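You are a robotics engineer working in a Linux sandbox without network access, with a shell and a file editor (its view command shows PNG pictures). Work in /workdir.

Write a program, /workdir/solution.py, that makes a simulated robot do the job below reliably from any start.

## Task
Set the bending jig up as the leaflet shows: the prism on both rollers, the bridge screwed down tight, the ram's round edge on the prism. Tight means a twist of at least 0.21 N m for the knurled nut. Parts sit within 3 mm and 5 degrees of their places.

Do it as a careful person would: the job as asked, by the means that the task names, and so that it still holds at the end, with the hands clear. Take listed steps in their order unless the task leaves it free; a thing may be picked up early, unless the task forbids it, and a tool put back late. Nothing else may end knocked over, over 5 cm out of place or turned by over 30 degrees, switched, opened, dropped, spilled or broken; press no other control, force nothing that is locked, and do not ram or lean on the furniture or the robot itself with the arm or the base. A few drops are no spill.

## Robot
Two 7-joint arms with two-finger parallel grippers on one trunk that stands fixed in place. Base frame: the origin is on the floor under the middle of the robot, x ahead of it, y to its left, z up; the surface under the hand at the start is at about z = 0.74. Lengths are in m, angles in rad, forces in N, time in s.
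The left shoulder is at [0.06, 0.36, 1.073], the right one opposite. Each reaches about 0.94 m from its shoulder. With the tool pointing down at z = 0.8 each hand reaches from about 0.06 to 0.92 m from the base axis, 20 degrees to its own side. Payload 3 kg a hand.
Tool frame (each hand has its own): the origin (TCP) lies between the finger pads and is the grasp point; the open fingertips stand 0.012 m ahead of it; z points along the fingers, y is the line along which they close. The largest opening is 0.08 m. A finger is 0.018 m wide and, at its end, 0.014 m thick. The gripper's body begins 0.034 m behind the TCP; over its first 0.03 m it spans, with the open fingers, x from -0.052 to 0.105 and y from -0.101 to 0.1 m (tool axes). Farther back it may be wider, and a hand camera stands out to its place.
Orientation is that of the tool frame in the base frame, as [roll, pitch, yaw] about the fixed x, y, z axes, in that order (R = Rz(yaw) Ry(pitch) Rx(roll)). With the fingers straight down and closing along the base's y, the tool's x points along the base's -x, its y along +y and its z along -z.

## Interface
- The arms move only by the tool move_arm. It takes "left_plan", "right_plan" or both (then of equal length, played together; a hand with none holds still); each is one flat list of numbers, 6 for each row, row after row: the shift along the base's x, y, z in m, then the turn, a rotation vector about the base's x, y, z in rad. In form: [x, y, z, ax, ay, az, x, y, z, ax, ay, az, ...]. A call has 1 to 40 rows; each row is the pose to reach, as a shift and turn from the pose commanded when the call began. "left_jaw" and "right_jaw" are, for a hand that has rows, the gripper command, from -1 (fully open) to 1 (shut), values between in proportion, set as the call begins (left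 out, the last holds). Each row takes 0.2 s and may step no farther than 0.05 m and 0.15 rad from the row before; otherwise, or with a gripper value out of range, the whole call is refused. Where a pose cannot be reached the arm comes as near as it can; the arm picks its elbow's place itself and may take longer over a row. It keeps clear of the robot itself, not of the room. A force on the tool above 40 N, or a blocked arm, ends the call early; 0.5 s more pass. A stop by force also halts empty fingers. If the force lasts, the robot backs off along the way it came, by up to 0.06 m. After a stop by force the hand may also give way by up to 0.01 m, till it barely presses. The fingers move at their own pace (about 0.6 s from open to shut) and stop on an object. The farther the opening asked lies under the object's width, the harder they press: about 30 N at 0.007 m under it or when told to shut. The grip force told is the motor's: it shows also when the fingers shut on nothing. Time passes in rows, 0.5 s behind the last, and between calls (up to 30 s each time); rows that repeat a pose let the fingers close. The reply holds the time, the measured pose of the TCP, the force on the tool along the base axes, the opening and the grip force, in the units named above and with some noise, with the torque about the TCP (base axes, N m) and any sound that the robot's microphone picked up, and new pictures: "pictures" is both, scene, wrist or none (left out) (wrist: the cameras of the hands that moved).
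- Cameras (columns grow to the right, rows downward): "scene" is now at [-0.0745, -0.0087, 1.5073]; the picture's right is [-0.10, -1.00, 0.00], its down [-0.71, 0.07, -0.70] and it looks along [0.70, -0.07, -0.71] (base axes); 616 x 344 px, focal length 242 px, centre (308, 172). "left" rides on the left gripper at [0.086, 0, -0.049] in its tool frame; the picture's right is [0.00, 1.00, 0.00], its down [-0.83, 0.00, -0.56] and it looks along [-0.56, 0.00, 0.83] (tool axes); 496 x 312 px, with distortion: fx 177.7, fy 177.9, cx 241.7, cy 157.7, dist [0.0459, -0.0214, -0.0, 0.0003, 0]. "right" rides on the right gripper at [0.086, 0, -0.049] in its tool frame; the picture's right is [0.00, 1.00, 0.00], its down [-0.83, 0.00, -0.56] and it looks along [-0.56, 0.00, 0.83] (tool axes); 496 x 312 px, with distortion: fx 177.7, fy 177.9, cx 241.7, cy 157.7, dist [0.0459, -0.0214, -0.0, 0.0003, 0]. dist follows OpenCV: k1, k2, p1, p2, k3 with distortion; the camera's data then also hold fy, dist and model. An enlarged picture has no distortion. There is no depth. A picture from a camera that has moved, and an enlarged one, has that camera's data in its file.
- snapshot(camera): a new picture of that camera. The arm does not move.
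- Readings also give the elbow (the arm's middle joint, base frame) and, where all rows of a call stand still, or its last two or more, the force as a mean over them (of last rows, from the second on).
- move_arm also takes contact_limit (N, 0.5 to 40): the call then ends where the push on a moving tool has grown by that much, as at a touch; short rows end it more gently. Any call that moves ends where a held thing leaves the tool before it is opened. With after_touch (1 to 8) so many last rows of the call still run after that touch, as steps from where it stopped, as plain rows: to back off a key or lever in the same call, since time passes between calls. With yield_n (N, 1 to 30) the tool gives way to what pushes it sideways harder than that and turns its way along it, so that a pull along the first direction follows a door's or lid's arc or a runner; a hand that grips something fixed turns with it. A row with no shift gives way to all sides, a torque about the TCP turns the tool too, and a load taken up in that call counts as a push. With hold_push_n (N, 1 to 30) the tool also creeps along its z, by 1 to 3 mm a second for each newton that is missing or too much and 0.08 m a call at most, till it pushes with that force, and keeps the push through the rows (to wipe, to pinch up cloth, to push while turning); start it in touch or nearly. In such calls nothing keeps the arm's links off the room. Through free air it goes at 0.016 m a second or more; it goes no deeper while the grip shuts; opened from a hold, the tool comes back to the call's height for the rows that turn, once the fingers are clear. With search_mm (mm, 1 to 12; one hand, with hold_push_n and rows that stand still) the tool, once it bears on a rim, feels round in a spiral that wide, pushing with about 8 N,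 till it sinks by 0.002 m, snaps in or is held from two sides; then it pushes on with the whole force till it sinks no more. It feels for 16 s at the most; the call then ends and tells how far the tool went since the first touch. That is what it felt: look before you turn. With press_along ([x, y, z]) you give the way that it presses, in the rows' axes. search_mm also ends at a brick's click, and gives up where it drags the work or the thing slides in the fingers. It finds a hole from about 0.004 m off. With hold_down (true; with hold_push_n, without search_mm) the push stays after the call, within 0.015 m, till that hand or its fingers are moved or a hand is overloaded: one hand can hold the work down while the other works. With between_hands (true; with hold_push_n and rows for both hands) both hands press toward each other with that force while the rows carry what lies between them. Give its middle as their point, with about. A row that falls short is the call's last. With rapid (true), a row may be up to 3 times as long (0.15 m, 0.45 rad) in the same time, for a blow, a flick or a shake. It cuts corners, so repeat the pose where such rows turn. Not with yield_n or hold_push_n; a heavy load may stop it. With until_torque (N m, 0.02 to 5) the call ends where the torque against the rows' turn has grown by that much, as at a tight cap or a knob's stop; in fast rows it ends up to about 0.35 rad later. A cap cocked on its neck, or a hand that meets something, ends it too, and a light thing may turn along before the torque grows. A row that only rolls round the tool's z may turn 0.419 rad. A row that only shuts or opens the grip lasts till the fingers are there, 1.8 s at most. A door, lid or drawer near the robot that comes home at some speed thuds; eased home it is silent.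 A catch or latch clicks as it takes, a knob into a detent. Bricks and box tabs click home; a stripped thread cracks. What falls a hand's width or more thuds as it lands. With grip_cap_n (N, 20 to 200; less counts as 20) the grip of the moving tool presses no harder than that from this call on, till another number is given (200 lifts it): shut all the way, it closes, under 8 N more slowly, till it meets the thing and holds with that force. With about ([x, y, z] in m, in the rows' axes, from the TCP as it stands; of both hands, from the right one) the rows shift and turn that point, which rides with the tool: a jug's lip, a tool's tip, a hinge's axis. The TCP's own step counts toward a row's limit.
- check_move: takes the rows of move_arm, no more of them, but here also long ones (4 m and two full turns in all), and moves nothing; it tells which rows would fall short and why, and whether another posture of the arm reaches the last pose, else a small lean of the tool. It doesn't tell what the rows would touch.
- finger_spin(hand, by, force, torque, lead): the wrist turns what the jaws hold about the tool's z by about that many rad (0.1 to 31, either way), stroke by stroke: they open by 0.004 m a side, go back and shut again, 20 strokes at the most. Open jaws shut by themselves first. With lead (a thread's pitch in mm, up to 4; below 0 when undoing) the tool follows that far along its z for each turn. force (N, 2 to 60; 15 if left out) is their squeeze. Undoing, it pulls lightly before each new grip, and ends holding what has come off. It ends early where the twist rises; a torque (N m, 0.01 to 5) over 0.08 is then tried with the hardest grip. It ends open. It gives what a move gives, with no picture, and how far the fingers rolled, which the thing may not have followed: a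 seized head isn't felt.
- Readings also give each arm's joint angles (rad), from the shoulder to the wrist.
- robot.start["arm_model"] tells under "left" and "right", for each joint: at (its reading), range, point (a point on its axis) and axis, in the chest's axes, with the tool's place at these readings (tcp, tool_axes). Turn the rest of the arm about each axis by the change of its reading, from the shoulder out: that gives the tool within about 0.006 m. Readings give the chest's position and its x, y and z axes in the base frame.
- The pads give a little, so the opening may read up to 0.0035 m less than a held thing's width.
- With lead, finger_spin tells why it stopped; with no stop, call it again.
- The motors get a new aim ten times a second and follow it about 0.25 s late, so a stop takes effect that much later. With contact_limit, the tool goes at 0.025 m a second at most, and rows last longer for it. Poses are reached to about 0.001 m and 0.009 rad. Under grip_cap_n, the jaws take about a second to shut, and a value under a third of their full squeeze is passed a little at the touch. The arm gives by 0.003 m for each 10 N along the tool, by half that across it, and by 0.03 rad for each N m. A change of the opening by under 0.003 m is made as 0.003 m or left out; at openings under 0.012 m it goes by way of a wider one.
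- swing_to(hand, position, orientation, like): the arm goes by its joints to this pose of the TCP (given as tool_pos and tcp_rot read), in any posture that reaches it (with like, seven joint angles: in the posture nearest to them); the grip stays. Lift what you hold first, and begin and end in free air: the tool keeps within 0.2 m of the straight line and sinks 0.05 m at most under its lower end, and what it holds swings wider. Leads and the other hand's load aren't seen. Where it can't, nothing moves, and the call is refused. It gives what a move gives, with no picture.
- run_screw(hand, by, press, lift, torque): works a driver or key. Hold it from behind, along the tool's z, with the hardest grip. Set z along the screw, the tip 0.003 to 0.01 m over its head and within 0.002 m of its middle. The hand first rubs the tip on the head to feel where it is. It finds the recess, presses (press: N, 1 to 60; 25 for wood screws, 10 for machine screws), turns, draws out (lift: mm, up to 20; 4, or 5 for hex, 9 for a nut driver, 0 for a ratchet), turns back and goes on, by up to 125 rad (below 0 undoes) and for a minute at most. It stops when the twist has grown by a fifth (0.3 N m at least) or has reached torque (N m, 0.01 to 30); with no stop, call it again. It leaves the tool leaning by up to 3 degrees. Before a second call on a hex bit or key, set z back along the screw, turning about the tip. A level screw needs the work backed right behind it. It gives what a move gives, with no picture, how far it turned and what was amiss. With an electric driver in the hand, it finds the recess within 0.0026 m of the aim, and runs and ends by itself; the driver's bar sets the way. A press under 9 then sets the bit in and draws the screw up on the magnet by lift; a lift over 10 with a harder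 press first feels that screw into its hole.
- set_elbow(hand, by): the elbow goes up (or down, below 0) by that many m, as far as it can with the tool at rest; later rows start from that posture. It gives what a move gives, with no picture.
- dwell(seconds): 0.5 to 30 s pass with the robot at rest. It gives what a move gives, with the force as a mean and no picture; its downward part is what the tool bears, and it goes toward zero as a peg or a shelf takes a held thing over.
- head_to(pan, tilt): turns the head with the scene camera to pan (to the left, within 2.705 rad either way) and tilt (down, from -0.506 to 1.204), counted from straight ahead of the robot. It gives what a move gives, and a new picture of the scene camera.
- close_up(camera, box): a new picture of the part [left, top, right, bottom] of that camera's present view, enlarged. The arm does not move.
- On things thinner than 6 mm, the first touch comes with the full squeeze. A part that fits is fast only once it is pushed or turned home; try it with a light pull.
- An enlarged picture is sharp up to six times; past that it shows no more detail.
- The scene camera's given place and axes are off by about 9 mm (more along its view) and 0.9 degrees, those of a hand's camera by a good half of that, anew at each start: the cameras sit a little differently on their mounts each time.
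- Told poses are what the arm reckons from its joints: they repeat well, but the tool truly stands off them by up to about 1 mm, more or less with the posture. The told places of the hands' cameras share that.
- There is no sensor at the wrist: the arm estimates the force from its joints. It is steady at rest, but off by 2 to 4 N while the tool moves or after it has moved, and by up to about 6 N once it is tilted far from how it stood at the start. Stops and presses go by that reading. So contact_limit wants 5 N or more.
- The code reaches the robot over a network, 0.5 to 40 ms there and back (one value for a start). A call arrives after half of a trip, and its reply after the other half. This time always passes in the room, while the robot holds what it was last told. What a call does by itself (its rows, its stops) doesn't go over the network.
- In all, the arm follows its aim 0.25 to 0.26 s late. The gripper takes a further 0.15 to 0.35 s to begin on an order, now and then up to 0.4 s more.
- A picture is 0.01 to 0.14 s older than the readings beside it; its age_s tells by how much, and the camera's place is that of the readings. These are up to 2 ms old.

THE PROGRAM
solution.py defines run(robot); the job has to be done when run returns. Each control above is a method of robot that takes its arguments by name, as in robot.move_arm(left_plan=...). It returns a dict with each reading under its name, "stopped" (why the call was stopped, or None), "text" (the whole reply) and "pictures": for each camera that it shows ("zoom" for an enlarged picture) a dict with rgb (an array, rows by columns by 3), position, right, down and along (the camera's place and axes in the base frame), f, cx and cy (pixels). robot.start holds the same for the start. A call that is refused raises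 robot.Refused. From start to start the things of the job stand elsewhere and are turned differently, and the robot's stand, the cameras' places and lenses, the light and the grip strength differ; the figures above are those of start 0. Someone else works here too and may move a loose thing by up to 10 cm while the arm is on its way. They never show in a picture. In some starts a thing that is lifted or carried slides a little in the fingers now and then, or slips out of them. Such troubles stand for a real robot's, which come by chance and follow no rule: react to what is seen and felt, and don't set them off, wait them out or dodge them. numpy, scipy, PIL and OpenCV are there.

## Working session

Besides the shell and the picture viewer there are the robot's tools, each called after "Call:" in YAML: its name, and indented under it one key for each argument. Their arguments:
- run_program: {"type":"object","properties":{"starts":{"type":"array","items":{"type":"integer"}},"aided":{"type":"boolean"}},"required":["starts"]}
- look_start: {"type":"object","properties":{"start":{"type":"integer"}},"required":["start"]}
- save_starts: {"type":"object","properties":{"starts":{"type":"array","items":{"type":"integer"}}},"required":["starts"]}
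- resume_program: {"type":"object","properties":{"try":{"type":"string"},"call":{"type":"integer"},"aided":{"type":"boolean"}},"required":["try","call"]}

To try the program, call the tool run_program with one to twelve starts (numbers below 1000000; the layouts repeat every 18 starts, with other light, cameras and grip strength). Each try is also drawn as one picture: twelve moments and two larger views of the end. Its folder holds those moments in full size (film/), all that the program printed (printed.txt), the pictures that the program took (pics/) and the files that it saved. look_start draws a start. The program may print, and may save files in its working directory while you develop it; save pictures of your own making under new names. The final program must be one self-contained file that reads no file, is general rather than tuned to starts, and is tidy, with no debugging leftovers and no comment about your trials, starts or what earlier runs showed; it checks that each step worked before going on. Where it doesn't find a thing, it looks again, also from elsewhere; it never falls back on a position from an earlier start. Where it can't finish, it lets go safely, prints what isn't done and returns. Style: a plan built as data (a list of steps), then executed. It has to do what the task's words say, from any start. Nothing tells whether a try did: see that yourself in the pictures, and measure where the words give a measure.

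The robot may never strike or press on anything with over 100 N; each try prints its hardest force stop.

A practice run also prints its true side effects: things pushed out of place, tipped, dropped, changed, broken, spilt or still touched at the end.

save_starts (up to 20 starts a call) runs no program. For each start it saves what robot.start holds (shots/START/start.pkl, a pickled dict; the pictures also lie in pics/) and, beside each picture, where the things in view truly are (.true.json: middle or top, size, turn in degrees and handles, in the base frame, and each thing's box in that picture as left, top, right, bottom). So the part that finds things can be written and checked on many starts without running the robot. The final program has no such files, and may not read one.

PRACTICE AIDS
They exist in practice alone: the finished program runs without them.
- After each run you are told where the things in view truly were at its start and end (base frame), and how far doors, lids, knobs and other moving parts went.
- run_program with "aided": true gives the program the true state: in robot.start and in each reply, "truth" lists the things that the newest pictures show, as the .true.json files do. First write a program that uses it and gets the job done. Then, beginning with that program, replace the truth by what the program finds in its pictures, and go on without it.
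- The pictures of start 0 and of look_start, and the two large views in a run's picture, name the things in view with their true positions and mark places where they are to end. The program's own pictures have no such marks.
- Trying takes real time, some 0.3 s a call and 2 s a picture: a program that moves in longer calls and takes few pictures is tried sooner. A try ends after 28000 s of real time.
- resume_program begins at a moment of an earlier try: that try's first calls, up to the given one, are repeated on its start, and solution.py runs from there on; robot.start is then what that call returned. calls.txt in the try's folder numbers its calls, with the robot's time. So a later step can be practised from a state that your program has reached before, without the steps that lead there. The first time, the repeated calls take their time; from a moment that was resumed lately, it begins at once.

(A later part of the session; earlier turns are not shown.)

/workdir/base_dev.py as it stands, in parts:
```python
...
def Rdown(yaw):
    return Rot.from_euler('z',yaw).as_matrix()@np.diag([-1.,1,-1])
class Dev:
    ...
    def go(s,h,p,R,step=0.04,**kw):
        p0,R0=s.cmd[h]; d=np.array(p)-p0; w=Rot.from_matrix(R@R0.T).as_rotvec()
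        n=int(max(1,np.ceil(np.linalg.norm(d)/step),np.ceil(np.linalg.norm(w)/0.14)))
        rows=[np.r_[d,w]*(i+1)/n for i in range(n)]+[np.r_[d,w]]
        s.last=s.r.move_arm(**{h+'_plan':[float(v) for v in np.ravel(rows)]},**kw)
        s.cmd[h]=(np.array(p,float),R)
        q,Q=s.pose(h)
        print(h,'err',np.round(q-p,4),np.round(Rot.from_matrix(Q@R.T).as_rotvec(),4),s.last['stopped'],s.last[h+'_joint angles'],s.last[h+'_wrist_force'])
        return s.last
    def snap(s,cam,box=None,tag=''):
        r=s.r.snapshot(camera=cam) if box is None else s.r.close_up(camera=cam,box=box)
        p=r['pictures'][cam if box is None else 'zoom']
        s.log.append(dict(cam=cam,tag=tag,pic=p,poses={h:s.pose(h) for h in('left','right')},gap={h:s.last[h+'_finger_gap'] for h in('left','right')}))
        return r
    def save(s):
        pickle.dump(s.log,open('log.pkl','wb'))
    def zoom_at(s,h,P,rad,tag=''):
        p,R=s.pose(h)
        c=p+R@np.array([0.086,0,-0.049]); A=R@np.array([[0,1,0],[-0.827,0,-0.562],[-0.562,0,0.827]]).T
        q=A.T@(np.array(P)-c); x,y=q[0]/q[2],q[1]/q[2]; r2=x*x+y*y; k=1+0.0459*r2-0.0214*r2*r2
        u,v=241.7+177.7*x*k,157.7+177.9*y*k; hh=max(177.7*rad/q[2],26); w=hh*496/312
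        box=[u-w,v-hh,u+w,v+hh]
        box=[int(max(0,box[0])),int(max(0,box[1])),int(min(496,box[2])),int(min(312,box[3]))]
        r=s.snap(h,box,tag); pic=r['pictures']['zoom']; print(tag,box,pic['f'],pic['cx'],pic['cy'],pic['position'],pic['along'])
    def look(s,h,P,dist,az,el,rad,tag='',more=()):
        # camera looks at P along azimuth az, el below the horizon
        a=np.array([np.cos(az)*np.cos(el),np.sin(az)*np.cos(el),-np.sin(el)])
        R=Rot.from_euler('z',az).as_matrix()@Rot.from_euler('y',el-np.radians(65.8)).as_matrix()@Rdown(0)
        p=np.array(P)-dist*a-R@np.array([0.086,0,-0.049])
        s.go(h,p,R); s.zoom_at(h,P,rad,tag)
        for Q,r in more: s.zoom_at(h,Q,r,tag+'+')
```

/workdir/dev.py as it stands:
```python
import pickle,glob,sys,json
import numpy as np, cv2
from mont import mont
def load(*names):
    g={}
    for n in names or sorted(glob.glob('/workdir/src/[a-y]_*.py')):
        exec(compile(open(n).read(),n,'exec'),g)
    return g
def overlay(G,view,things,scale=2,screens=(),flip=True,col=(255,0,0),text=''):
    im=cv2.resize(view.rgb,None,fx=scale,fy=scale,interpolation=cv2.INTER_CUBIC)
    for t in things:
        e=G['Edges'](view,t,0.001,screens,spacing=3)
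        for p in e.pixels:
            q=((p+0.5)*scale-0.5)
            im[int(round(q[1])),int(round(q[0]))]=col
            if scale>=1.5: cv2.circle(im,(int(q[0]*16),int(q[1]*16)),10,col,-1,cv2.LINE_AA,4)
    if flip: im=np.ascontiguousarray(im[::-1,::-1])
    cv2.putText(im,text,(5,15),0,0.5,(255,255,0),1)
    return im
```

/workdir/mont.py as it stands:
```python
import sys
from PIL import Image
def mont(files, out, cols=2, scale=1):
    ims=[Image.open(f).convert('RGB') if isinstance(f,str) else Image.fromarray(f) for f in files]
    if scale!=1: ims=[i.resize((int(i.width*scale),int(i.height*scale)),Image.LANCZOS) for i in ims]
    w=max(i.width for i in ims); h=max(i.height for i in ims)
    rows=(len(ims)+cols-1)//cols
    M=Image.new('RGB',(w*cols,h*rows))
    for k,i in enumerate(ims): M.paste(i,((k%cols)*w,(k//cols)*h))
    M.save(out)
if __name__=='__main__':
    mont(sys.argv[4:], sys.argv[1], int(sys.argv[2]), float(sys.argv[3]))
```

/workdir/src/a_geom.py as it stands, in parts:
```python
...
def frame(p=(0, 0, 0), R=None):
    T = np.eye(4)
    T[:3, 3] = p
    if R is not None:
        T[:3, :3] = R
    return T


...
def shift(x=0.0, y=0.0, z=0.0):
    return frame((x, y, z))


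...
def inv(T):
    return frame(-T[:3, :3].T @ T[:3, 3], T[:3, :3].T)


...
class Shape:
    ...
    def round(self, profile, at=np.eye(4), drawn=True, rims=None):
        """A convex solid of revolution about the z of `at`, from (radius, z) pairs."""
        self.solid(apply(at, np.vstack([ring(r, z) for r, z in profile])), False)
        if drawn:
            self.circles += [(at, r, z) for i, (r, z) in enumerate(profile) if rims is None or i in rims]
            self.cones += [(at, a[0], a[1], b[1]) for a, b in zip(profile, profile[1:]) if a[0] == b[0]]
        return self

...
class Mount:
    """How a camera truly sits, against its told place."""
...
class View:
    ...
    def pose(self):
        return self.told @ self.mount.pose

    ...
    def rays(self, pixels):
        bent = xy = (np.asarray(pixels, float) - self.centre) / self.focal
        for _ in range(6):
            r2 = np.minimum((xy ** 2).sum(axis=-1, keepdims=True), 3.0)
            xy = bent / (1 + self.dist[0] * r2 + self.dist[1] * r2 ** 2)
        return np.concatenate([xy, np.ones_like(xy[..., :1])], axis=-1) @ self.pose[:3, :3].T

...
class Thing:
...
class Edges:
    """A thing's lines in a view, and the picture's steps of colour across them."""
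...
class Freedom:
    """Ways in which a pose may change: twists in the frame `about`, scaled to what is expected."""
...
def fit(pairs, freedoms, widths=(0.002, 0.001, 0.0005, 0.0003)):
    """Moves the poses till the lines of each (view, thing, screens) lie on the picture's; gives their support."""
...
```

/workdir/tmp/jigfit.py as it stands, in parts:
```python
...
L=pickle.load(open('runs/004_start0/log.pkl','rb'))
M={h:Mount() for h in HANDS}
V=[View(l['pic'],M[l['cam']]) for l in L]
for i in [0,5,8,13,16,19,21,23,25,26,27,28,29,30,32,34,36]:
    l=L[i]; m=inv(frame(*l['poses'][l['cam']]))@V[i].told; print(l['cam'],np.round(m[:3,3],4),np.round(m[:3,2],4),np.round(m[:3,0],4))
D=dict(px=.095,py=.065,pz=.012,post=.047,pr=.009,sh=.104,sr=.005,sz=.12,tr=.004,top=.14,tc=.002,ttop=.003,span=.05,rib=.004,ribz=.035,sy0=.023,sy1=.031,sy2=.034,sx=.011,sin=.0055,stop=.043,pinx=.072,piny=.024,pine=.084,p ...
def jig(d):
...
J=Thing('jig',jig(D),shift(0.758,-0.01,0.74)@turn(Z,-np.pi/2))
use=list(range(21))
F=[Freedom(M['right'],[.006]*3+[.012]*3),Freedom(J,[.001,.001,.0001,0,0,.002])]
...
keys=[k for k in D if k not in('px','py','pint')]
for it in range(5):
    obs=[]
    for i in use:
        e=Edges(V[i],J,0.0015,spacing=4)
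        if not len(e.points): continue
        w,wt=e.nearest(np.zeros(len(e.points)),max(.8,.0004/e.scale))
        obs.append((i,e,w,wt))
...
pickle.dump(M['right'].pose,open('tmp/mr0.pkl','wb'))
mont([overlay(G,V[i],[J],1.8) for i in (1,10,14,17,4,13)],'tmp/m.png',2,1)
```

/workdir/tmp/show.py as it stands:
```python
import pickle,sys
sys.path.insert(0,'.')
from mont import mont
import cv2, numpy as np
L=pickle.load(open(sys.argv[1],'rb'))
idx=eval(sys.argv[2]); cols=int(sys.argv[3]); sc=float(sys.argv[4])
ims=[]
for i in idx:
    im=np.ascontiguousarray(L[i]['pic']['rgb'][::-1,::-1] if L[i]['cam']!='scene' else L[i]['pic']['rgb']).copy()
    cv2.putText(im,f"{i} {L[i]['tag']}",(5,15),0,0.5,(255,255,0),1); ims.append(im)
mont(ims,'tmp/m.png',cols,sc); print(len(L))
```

View /workdir/tmp/m.png

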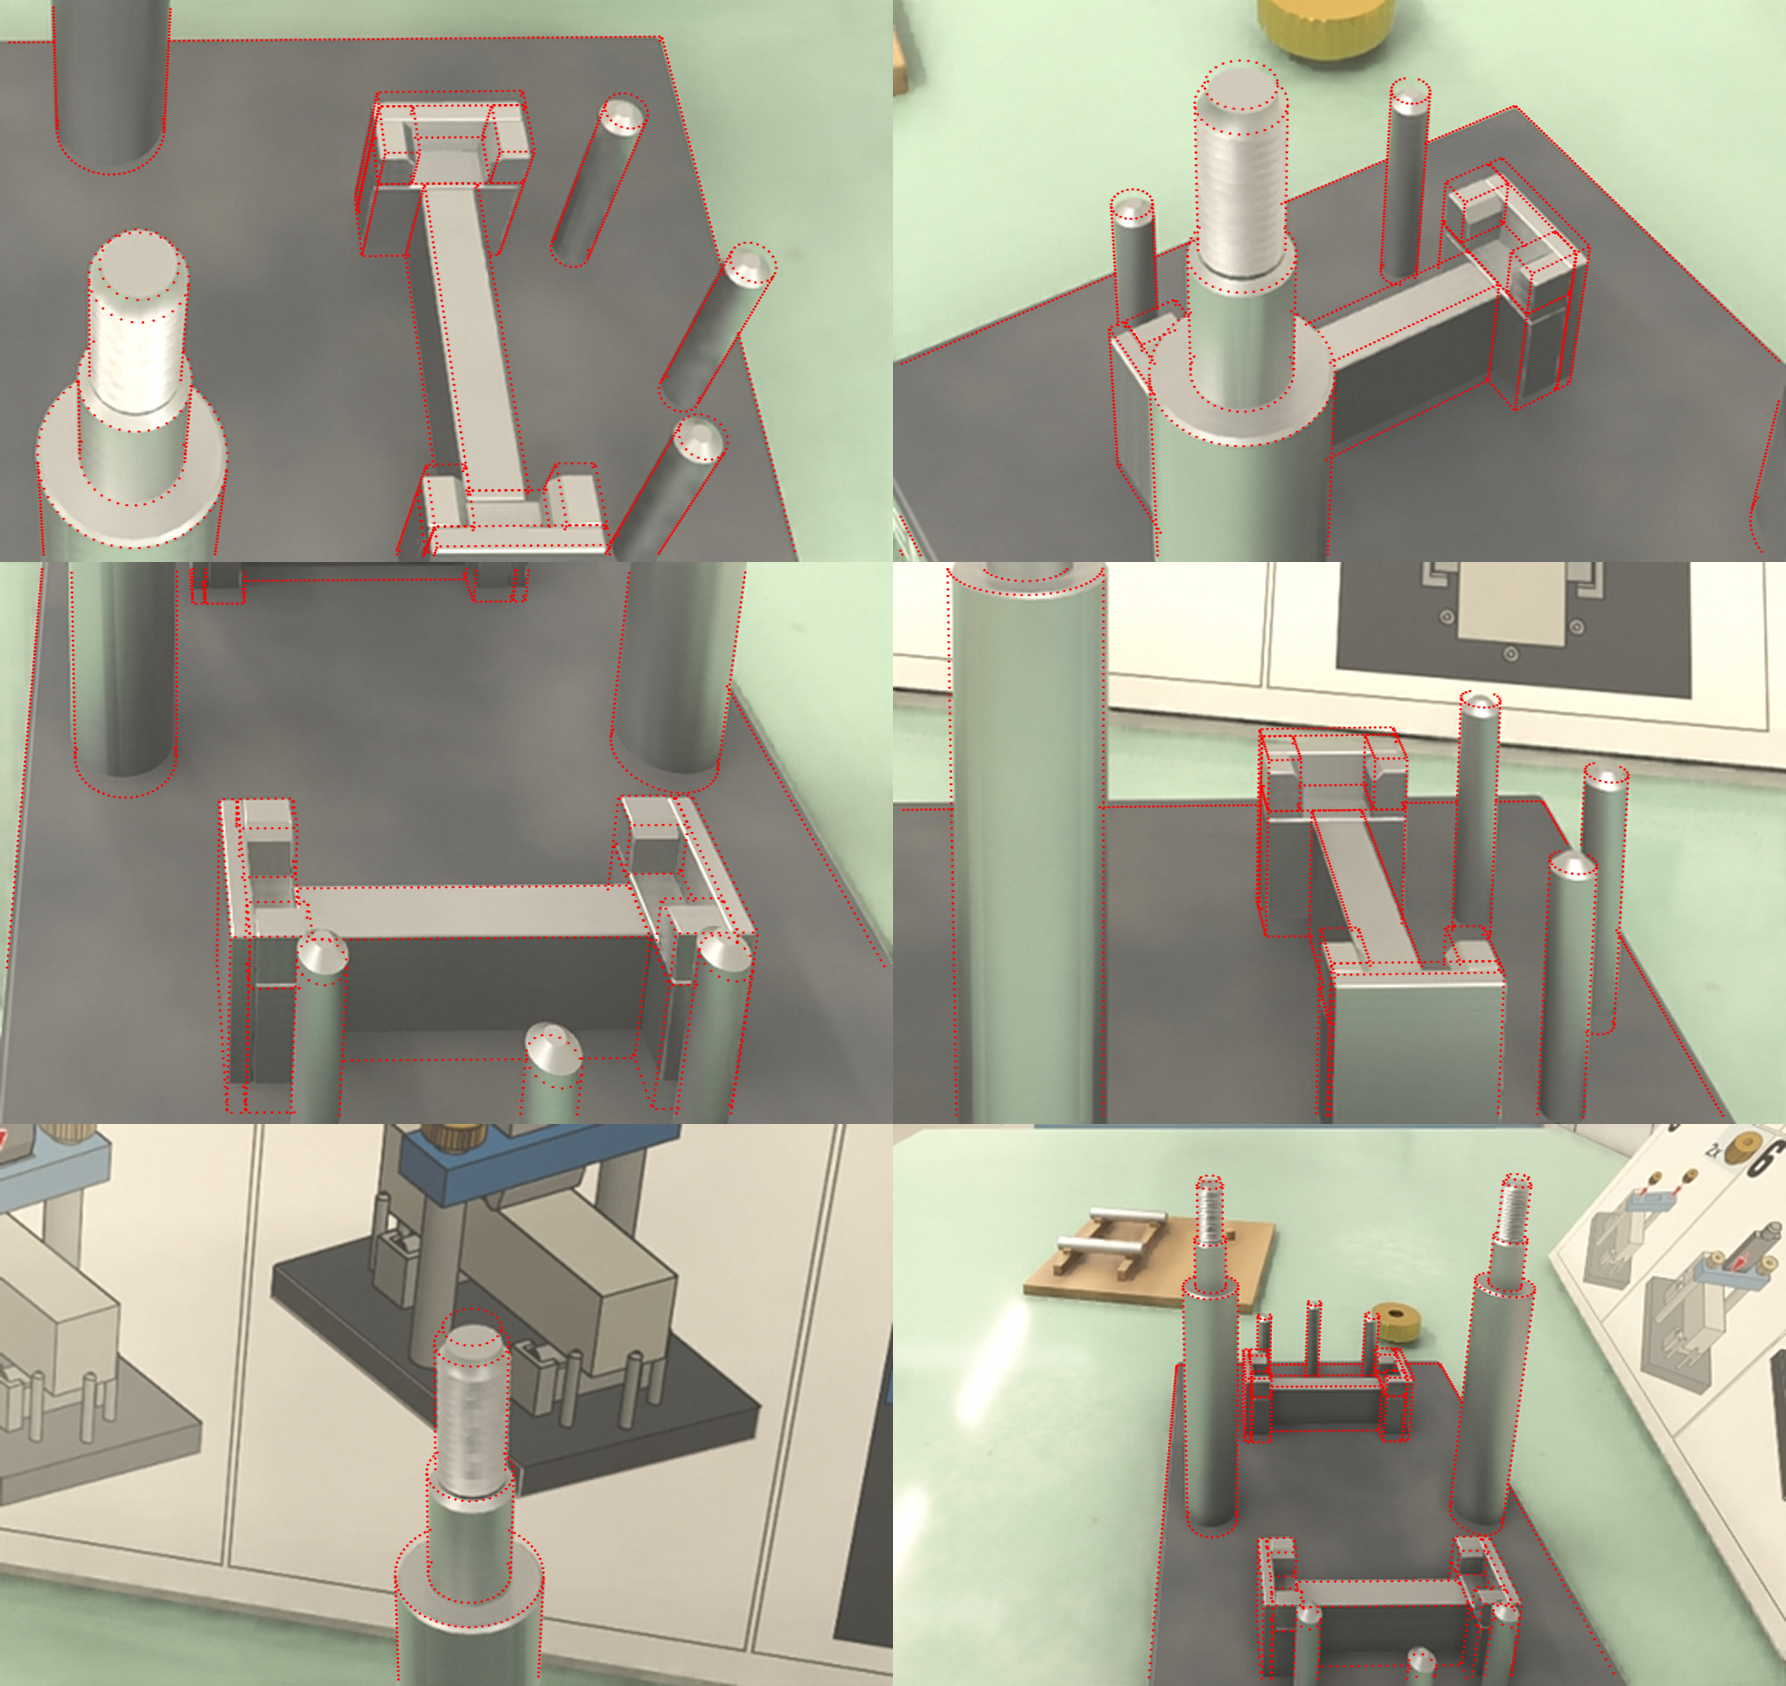

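```bash
cd /workdir; python3 - <<'EOF'
s=open('tmp/jigfit.py').read()
s=s.replace("pz=.012","pz=.016").replace("sh=.104","sh=.105").replace("sz=.12,","sz=.121,").replace("stop=.043","stop=.042").replace("ribz=.035","ribz=.034").replace("pinz=.055","pinz=.054").replace("post=.047","post=.0475")
s=s.replace("for i in [0,5,8,13,16,19,21,23,25,26,27,28,29,30,32,34,36]:","for i in []:")
s=s.replace("use=list(range(21))","use=[0,1,2,3,4,5,6,8,9,10,12,13,14,15,16,17,18,19,20]")
s=s.replace("max(.8,.0004/e.scale)","max(.8,.0007/e.scale if it<3 else .0003/e.scale)").replace("range(5):","range(6):").replace("Edges(V[i],J,0.0015,spacing=4)","Edges(V[i],J,0.002,spacing=7)")
s=s.replace("(1,10,14,17,4,13)","(1,10,14,17)")
s+='''
for i in (0,5,8,13,16,19):
    m=Mount(); m.pose=M['right'].pose.copy(); grp=[j for j in use if np.allclose(V[j].told[:3,3],V[i].told[:3,3],atol=1e-3)]
    K=Thing('j',J.shape,J.pose.copy()); f=Freedom(K,[.002]*3+[.005]*3,about=J.pose@shift(z=.07))
    s=fit([(V[j],K,()) for j in grp],[f],(.0006,.0004,.0003))
    l=L[i]; mm=inv(frame(*l['poses'][l['cam']]))@V[i].told
    d=l['poses'][l['cam']][1]@(mm[:3,3]-[0.086,0,-0.0485])
    print(i,np.round(K.pose[:3,:3]@(f.value@f.twists)[:3]*1000,2),np.round((f.value@f.twists)[3:]*1000,1),np.round(s,2),np.round(d*1000,2))
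'''
open('tmp/jigfit.py','w').write(s)
EOF
export OMP_NUM_THREADS=1 OPENBLAS_NUM_THREADS=1; time python3 tmp/jigfit.py
```

```text
[0.74 0.76 0.77 0.68 0.73 0.77]
[0.73 0.81 0.77 0.73 0.86 0.74 0.75 0.76 0.66 0.73 0.49 0.68 0.46 0.84
 0.72 0.54 0.47 0.75 0.74]
[[ 0.9999 -0.0079 -0.0061  0.0032]
 [ 0.008   1.      0.0058  0.006 ]
 [ 0.0061 -0.0058  1.      0.0014]
 [ 0.      0.      0.      1.    ]] [[-0.0016  1.      0.      0.7582]
 [-1.     -0.0016  0.     -0.0109]
 [ 0.      0.      1.      0.74  ]
 [ 0.      0.      0.      1.    ]]
{'px': 95.0, 'py': 65.0, 'pz': 16.3, 'post': 47.91, 'pr': 8.9, 'sh': 104.46, 'sr': 4.96, 'sz': 121.49, 'tr': 4.02, 'top': 140.07, 'tc': 2.1, 'ttop': 3.01, 'span': 50.08, 'rib': 4.0, 'ribz': 34.06, 'sy0': 23.92, 'sy1': 30.6, 'sy2': 34.08, 'sx': 10.95, 'sin': 5.63, 'stop': 42.26, 'pinx': 72.06, 'piny': 24.06, 'pine': 84.06, 'pinr': 3.0, 'pinz': 54.4, 'pinc': 1.6, 'pint': 1.2} [0.77 0.89 0.87 0.85 0.95 0.79 0.87 0.81 0.82 0.87 0.81 0.73 0.64 0.89
 0.71 0.46 0.57 0.81 0.75]
[[ 1.000e+00 -6.000e-03 -5.600e-03  3.400e-03]
 [ 6.000e-03  9.999e-01  8.500e-03  5.600e-03]
 [ 5.600e-03 -8.500e-03  9.999e-01  8.000e-04]
 [ 0.000e+00  0.000e+00  0.000e+00  1.000e+00]] [[-2.000e-04  1.000e+00  0.000e+00  7.584e-01]
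 [-1.000e+00 -2.000e-04  0.000e+00 -1.070e-02]
 [ 0.000e+00  0.000e+00  1.000e+00  7.400e-01]
 [ 0.000e+00  0.000e+00  0.000e+00  1.000e+00]]
0 [-0.03  0.01  0.03] [ 0.1  0.3 -0.3] [0.77 0.89 0.87 0.84 0.95] [ 0.33  0.72 -0.1 ]
5 [0.01 0.17 0.18] [-1.8  0.5 -0.4] [0.8  0.87] [ 0.54  0.41 -0.08]
8 [-0.07 -0.11  0.16] [-0.9 -0.2  0.6] [0.8  0.83 0.87 0.82] [0.16 0.04 0.04]
13 [ 0.04  0.97 -0.1 ] [0.7 1.  1.8] [0.82 0.78 0.9 ] [ 0.31  0.26 -0.29]
16 [-0.41 -0.61  0.14] [ 2.3 -0.1  0.1] [0.81 0.89 0.86] [ 0.12  0.44 -0.22]
19 [-0.26 -0.11  0.66] [ 2.1 -0.1 -1.1] [0.82 0.9 ] [ 0.21  0.41 -0.13]
real	0m59.750s
user	0m56.036s
sys	0m3.540s
```

View /workdir/tmp/m.png

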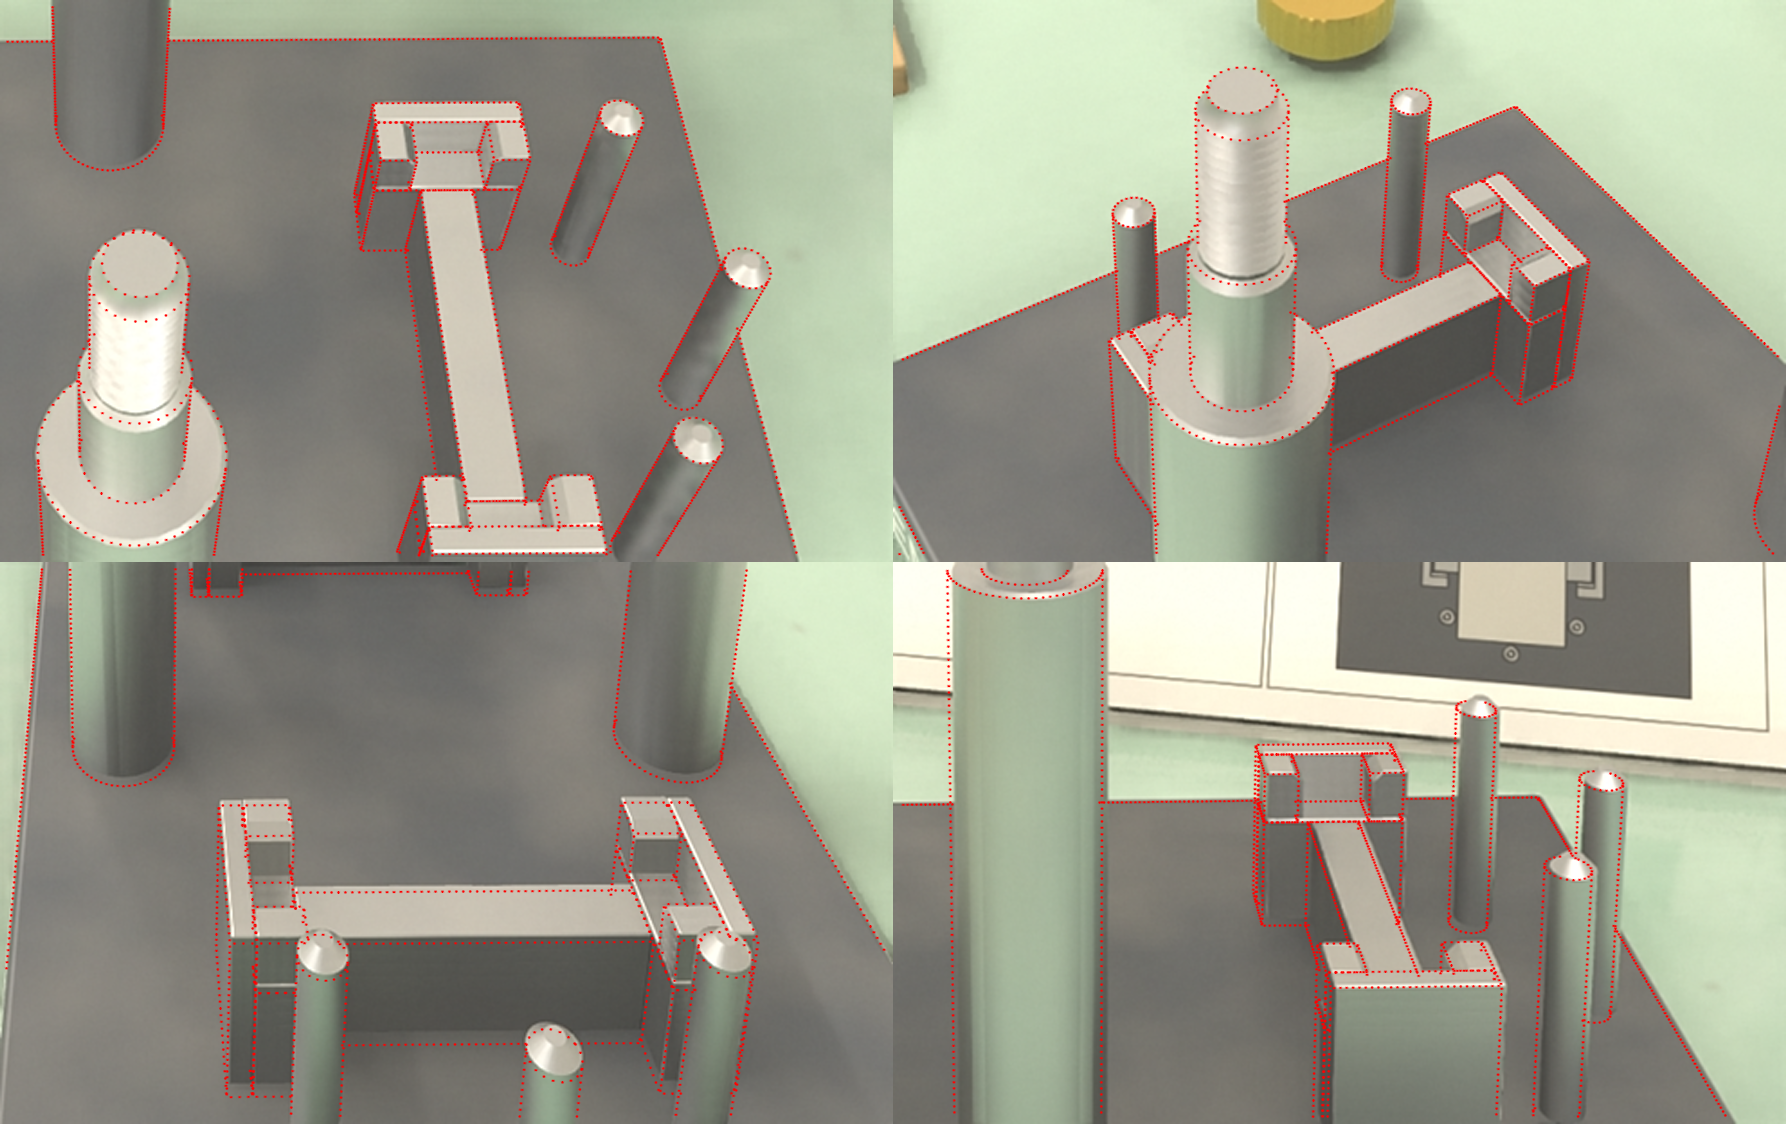

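```bash
cd /workdir; python3 - <<'EOF'
s=open('base_dev.py').read()
s=s.replace("p0,R0=s.cmd[h]","p0,R0=s.pose(h)").replace("s.last[h+'_wrist_force'])\n","s.last[h+'_wrist_force'],s.last['text'].split('head pan')[1][24:] , s.last['text'].split('clock')[0])\n")
open('base_dev.py','w').write(s)
EOF
cat base_dev.py > solution.py; cat >> solution.py <<'EOF'
def run(robot):
    d=Dev(robot); D=np.radians
    J=np.array([0.758,-0.01,0.74])
    d.go('right',[0.45,-0.45,1.1],Rdown(0))
    d.go('left',[0.55,0.1,1.05],Rdown(0))
    d.look('left',J+[0,0,0.05],0.25,0,D(60),0.10,'jig0')
    d.look('left',J+[0,0,0.05],0.25,D(-50),D(65),0.10,'jig')
    d.look('left',J+[0,0,0.05],0.25,D(-100),D(60),0.10,'jig')
    d.snap('left',None,'leaflet')
    d.look('left',J+[0,0,0.05],0.4,D(-20),D(50),0.10,'jig')
    d.snap('left',None,'leaflet')
    d.go('left',[0.55,0.2,0.95],Rdown(-0.8))
    d.look('left',[0.53,0.081,0.747],0.2,D(-70),D(22),0.02,'nut')
    d.go('left',[0.5,0.3,1.05],Rdown(0))
    d.snap('left',[100,190,400,312],'fing');
    d.go('left',[0.5,0.3,1.05],Rdown(0),left_jaw=1); d.go('left',[0.5,0.3,1.05],Rdown(0))
    d.snap('left',[180,210,310,290],'fing');
    d.look('right',[0.751,-0.205,0.749],0.2,D(20),D(70),0.07,'bridge',[([0.793,-0.3,0.754],0.05)])
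    d.look('right',[0.751,-0.205,0.749],0.2,D(90),D(70),0.07,'bridge',[([0.793,-0.3,0.754],0.05)])
    d.look('right',[0.535,-0.081,0.75],0.15,D(110),D(75),0.04,'ram')
    d.look('right',[0.535,-0.081,0.75],0.15,D(20),D(75),0.04,'ram')
    d.go('right',[0.55,-0.05,1.0],Rdown(0))
    d.go('left',[0.55,0.3,1.05],Rdown(-1.57))
    d.go('left',[0.55,0.25,1.08],Rot.from_euler('x',-0.95).as_matrix()@Rdown(-1.57))
    for yaw in [0,1.57]:
        d.go('right',[0.55,-0.05,1.0],Rdown(yaw))
        d.zoom_at('left',[0.55,-0.05,1.09],0.14,'hand')
        d.zoom_at('left',[0.55,-0.05,1.025],0.05,'hand')
    d.go('left',[0.5,0.35,1.05],Rdown(-1.0))
    d.go('right',[0.7,-0.15,1.0],Rdown(0.5))
    d.snap('right',None,'leaflet')
    d.go('right',[0.86,-0.233,0.85],Rdown(0))
    d.go('right',[0.93,-0.233,0.85],Rdown(0))
    d.go('right',[0.7,-0.233,0.95],Rdown(0))
    print(robot.check_move(right_plan=[0.1,0,0,0,0,0,0.25,0,0,0,0,0])['text'])
    d.save()
EOF
```

```text
(no output)
```

Call:
run_program:
  starts: [0]

```text
start 0: the program ran to its end; ended at 56 s after 46 calls; force stops 0; side effects: none; picture: runs/005_start0/film.png
truly, at the start (base frame, m): support roller middle [0.646, 0.282, 0.761], turned -101.0 degrees; support roller middle [0.635, 0.222, 0.761], turned -101.0 degrees; concrete prism middle [0.63, -0.34, 0.76], turned 69.0 degrees; blue bridge middle [0.751, -0.205, 0.749], turned 106.0 degrees; loading ram middle [0.535, -0.081, 0.75], turned -71.0 degrees; knurled nut middle [0.53, 0.081, 0.747], turned -88.0 degrees; knurled nut middle [0.815, 0.137, 0.747], turned 62.0 degrees; parts board middle [0.675, 0.245, 0.75], turned -101.0 degrees; wooden holder middle [0.793, -0.3, 0.754], turned -90.0 degrees; bending jig base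 middle [0.758, -0.01, 0.81], turned -90.0 degrees
truly, at the end (base frame, m): support roller middle [0.646, 0.282, 0.761], turned -101.0 degrees; support roller middle [0.635, 0.222, 0.761], turned -101.0 degrees; concrete prism middle [0.63, -0.34, 0.76], turned 69.0 degrees; blue bridge middle [0.751, -0.205, 0.749], turned 106.0 degrees; loading ram middle [0.535, -0.081, 0.75], turned -71.0 degrees; knurled nut middle [0.53, 0.081, 0.747], turned -88.0 degrees; knurled nut middle [0.815, 0.137, 0.747], turned 62.0 degrees; wooden holder middle [0.793, -0.3, 0.754], turned -90.0 degrees; bending jig base middle [0.758, -0.01, 0.81], turned -90.0 degrees; parts board middle [0.675, 0.245, 0.75], turned -101.0 degrees; leaflet middle [0.997, 0.013, 0.873], turned -104.0 degrees
 233.5 [ 0.7516 -0.2727  0.9365] [ 0.0023  0.4989 -0.8667]
bridge+ [93, 0, 286, 76] 465.2 381.2 462.0 [ 0.7516 -0.2727  0.9364] [ 0.0023  0.4989 -0.8667]
right err [-0.0002  0.0003 -0.0003] [-0.0032  0.0047  0.0008] None [0.304, 0.463, 0.318, 2.128, -0.483, 0.677, -0.934] [0.0, 1.3, -0.9]  
ram [164, 77, 317, 174] 575.5 251.7 258.9 [ 0.549  -0.1166  0.8939] [-0.1489  0.3941 -0.9069]
right err [-0.0001  0.0004 -0.0004] [-0.0016 -0.0001  0.0018] None [0.384, 0.543, 0.136, 1.939, -0.063, 0.824, 0.202] [-2.4, 1.3, -2.1]  
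ram [164, 78, 318, 174] 576.8 250.1 257.5 [ 0.4986 -0.0935  0.894 ] [ 0.3977  0.1442 -0.9061]
right err [0.     0.     0.0007] [-0.0016 -0.002   0.0016] None [0.445, 0.169, 0.124, 2.042, -0.028, 0.93, 0.583] [-0.8, 0.1, -2.2]  
left err [ 0.      0.0004 -0.0004] [-0.004  -0.0016 -0.0026] None [-0.408, -0.159, 0.515, 2.286, 0.096, 0.993, -1.524] [-0.1, -0.1, 0.6]  
left err [-0.0001 -0.0003  0.0007] [ 0.004  -0.0016  0.001 ] None [-0.356, -0.089, 0.276, 2.272, 1.026, 1.293, -2.136] [0.0, -0.5, 0.7]  
right err [ 0.0001 -0.0001  0.0004] [-0.0016 -0.      0.0016] None [0.445, 0.171, 0.124, 2.042, -0.028, 0.93, 0.581] [-1.9, 0.2, -2.3]  
hand [139, 121, 343, 249] 436.5 249.7 89.7 [0.5494 0.3387 1.0387] [ 0.0016 -0.9996 -0.028 ]
hand [200, 130, 282, 182] 1066.5 252.0 165.8 [0.5494 0.3387 1.0387] [ 0.0016 -0.9996 -0.028 ]
right err [-0.0001  0.0003 -0.0006] [-0.002   0.0016 -0.0024] None [0.325, 0.178, 0.25, 2.04, -0.054, 0.932, -0.965] [-1.8, -0.1, -0.3]  
hand [139, 121, 343, 249] 436.5 249.7 89.7 [0.5494 0.3387 1.0388] [ 0.0017 -0.9996 -0.028 ]
hand [200, 130, 282, 182] 1066.5 252.0 165.8 [0.5494 0.3387 1.0388] [ 0.0017 -0.9996 -0.028 ]
left err [0.0005 0.0003 0.0002] [ 0.0009 -0.0013  0.0014] None [-0.593, -0.358, 0.586, 2.445, 0.23, 1.009, -1.159] [-0.5, -0.9, 0.5]  
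right err [ 0.0007 -0.0004  0.0005] [ 0.0038 -0.0036 -0.0004] None [0.279, 0.443, 0.044, 1.641, -0.017, 1.054, -0.171] [-1.7, 1.6, -1.1]  
right err [-0.0026  0.0008 -0.0002] [ 0.0036 -0.004   0.0036] None [0.059, 1.384, 0.414, 0.419, -0.41, 1.37, 0.22] [-1.1, 1.2, -1.8]  
right err [-0.0727  0.0009 -0.0001] [ 0.0036 -0.004   0.0046] None [0.059, 1.384, 0.414, 0.419, -0.41, 1.37, 0.22] [-1.1, 1.3, -1.8]  
right err [0.0001 0.0003 0.    ] [-0.0016 -0.002   0.0016] None [-0.286, 0.504, 0.548, 1.773, -0.318, 0.951, 0.391] [-1.2, 0.4, 0.1]  
right hand would fall short: row 2 (row 2: the arm is stretched; short by 0.098 m and 0.0 rad; no clear posture reaches the last pose from here)
```

```bash
cd /workdir; python3 tmp/show.py runs/005_start0/log.pkl "[3,5,6,7,8,9,10,13,14,15,16,17,18,19]" 4 0.95
```

```text
20
```

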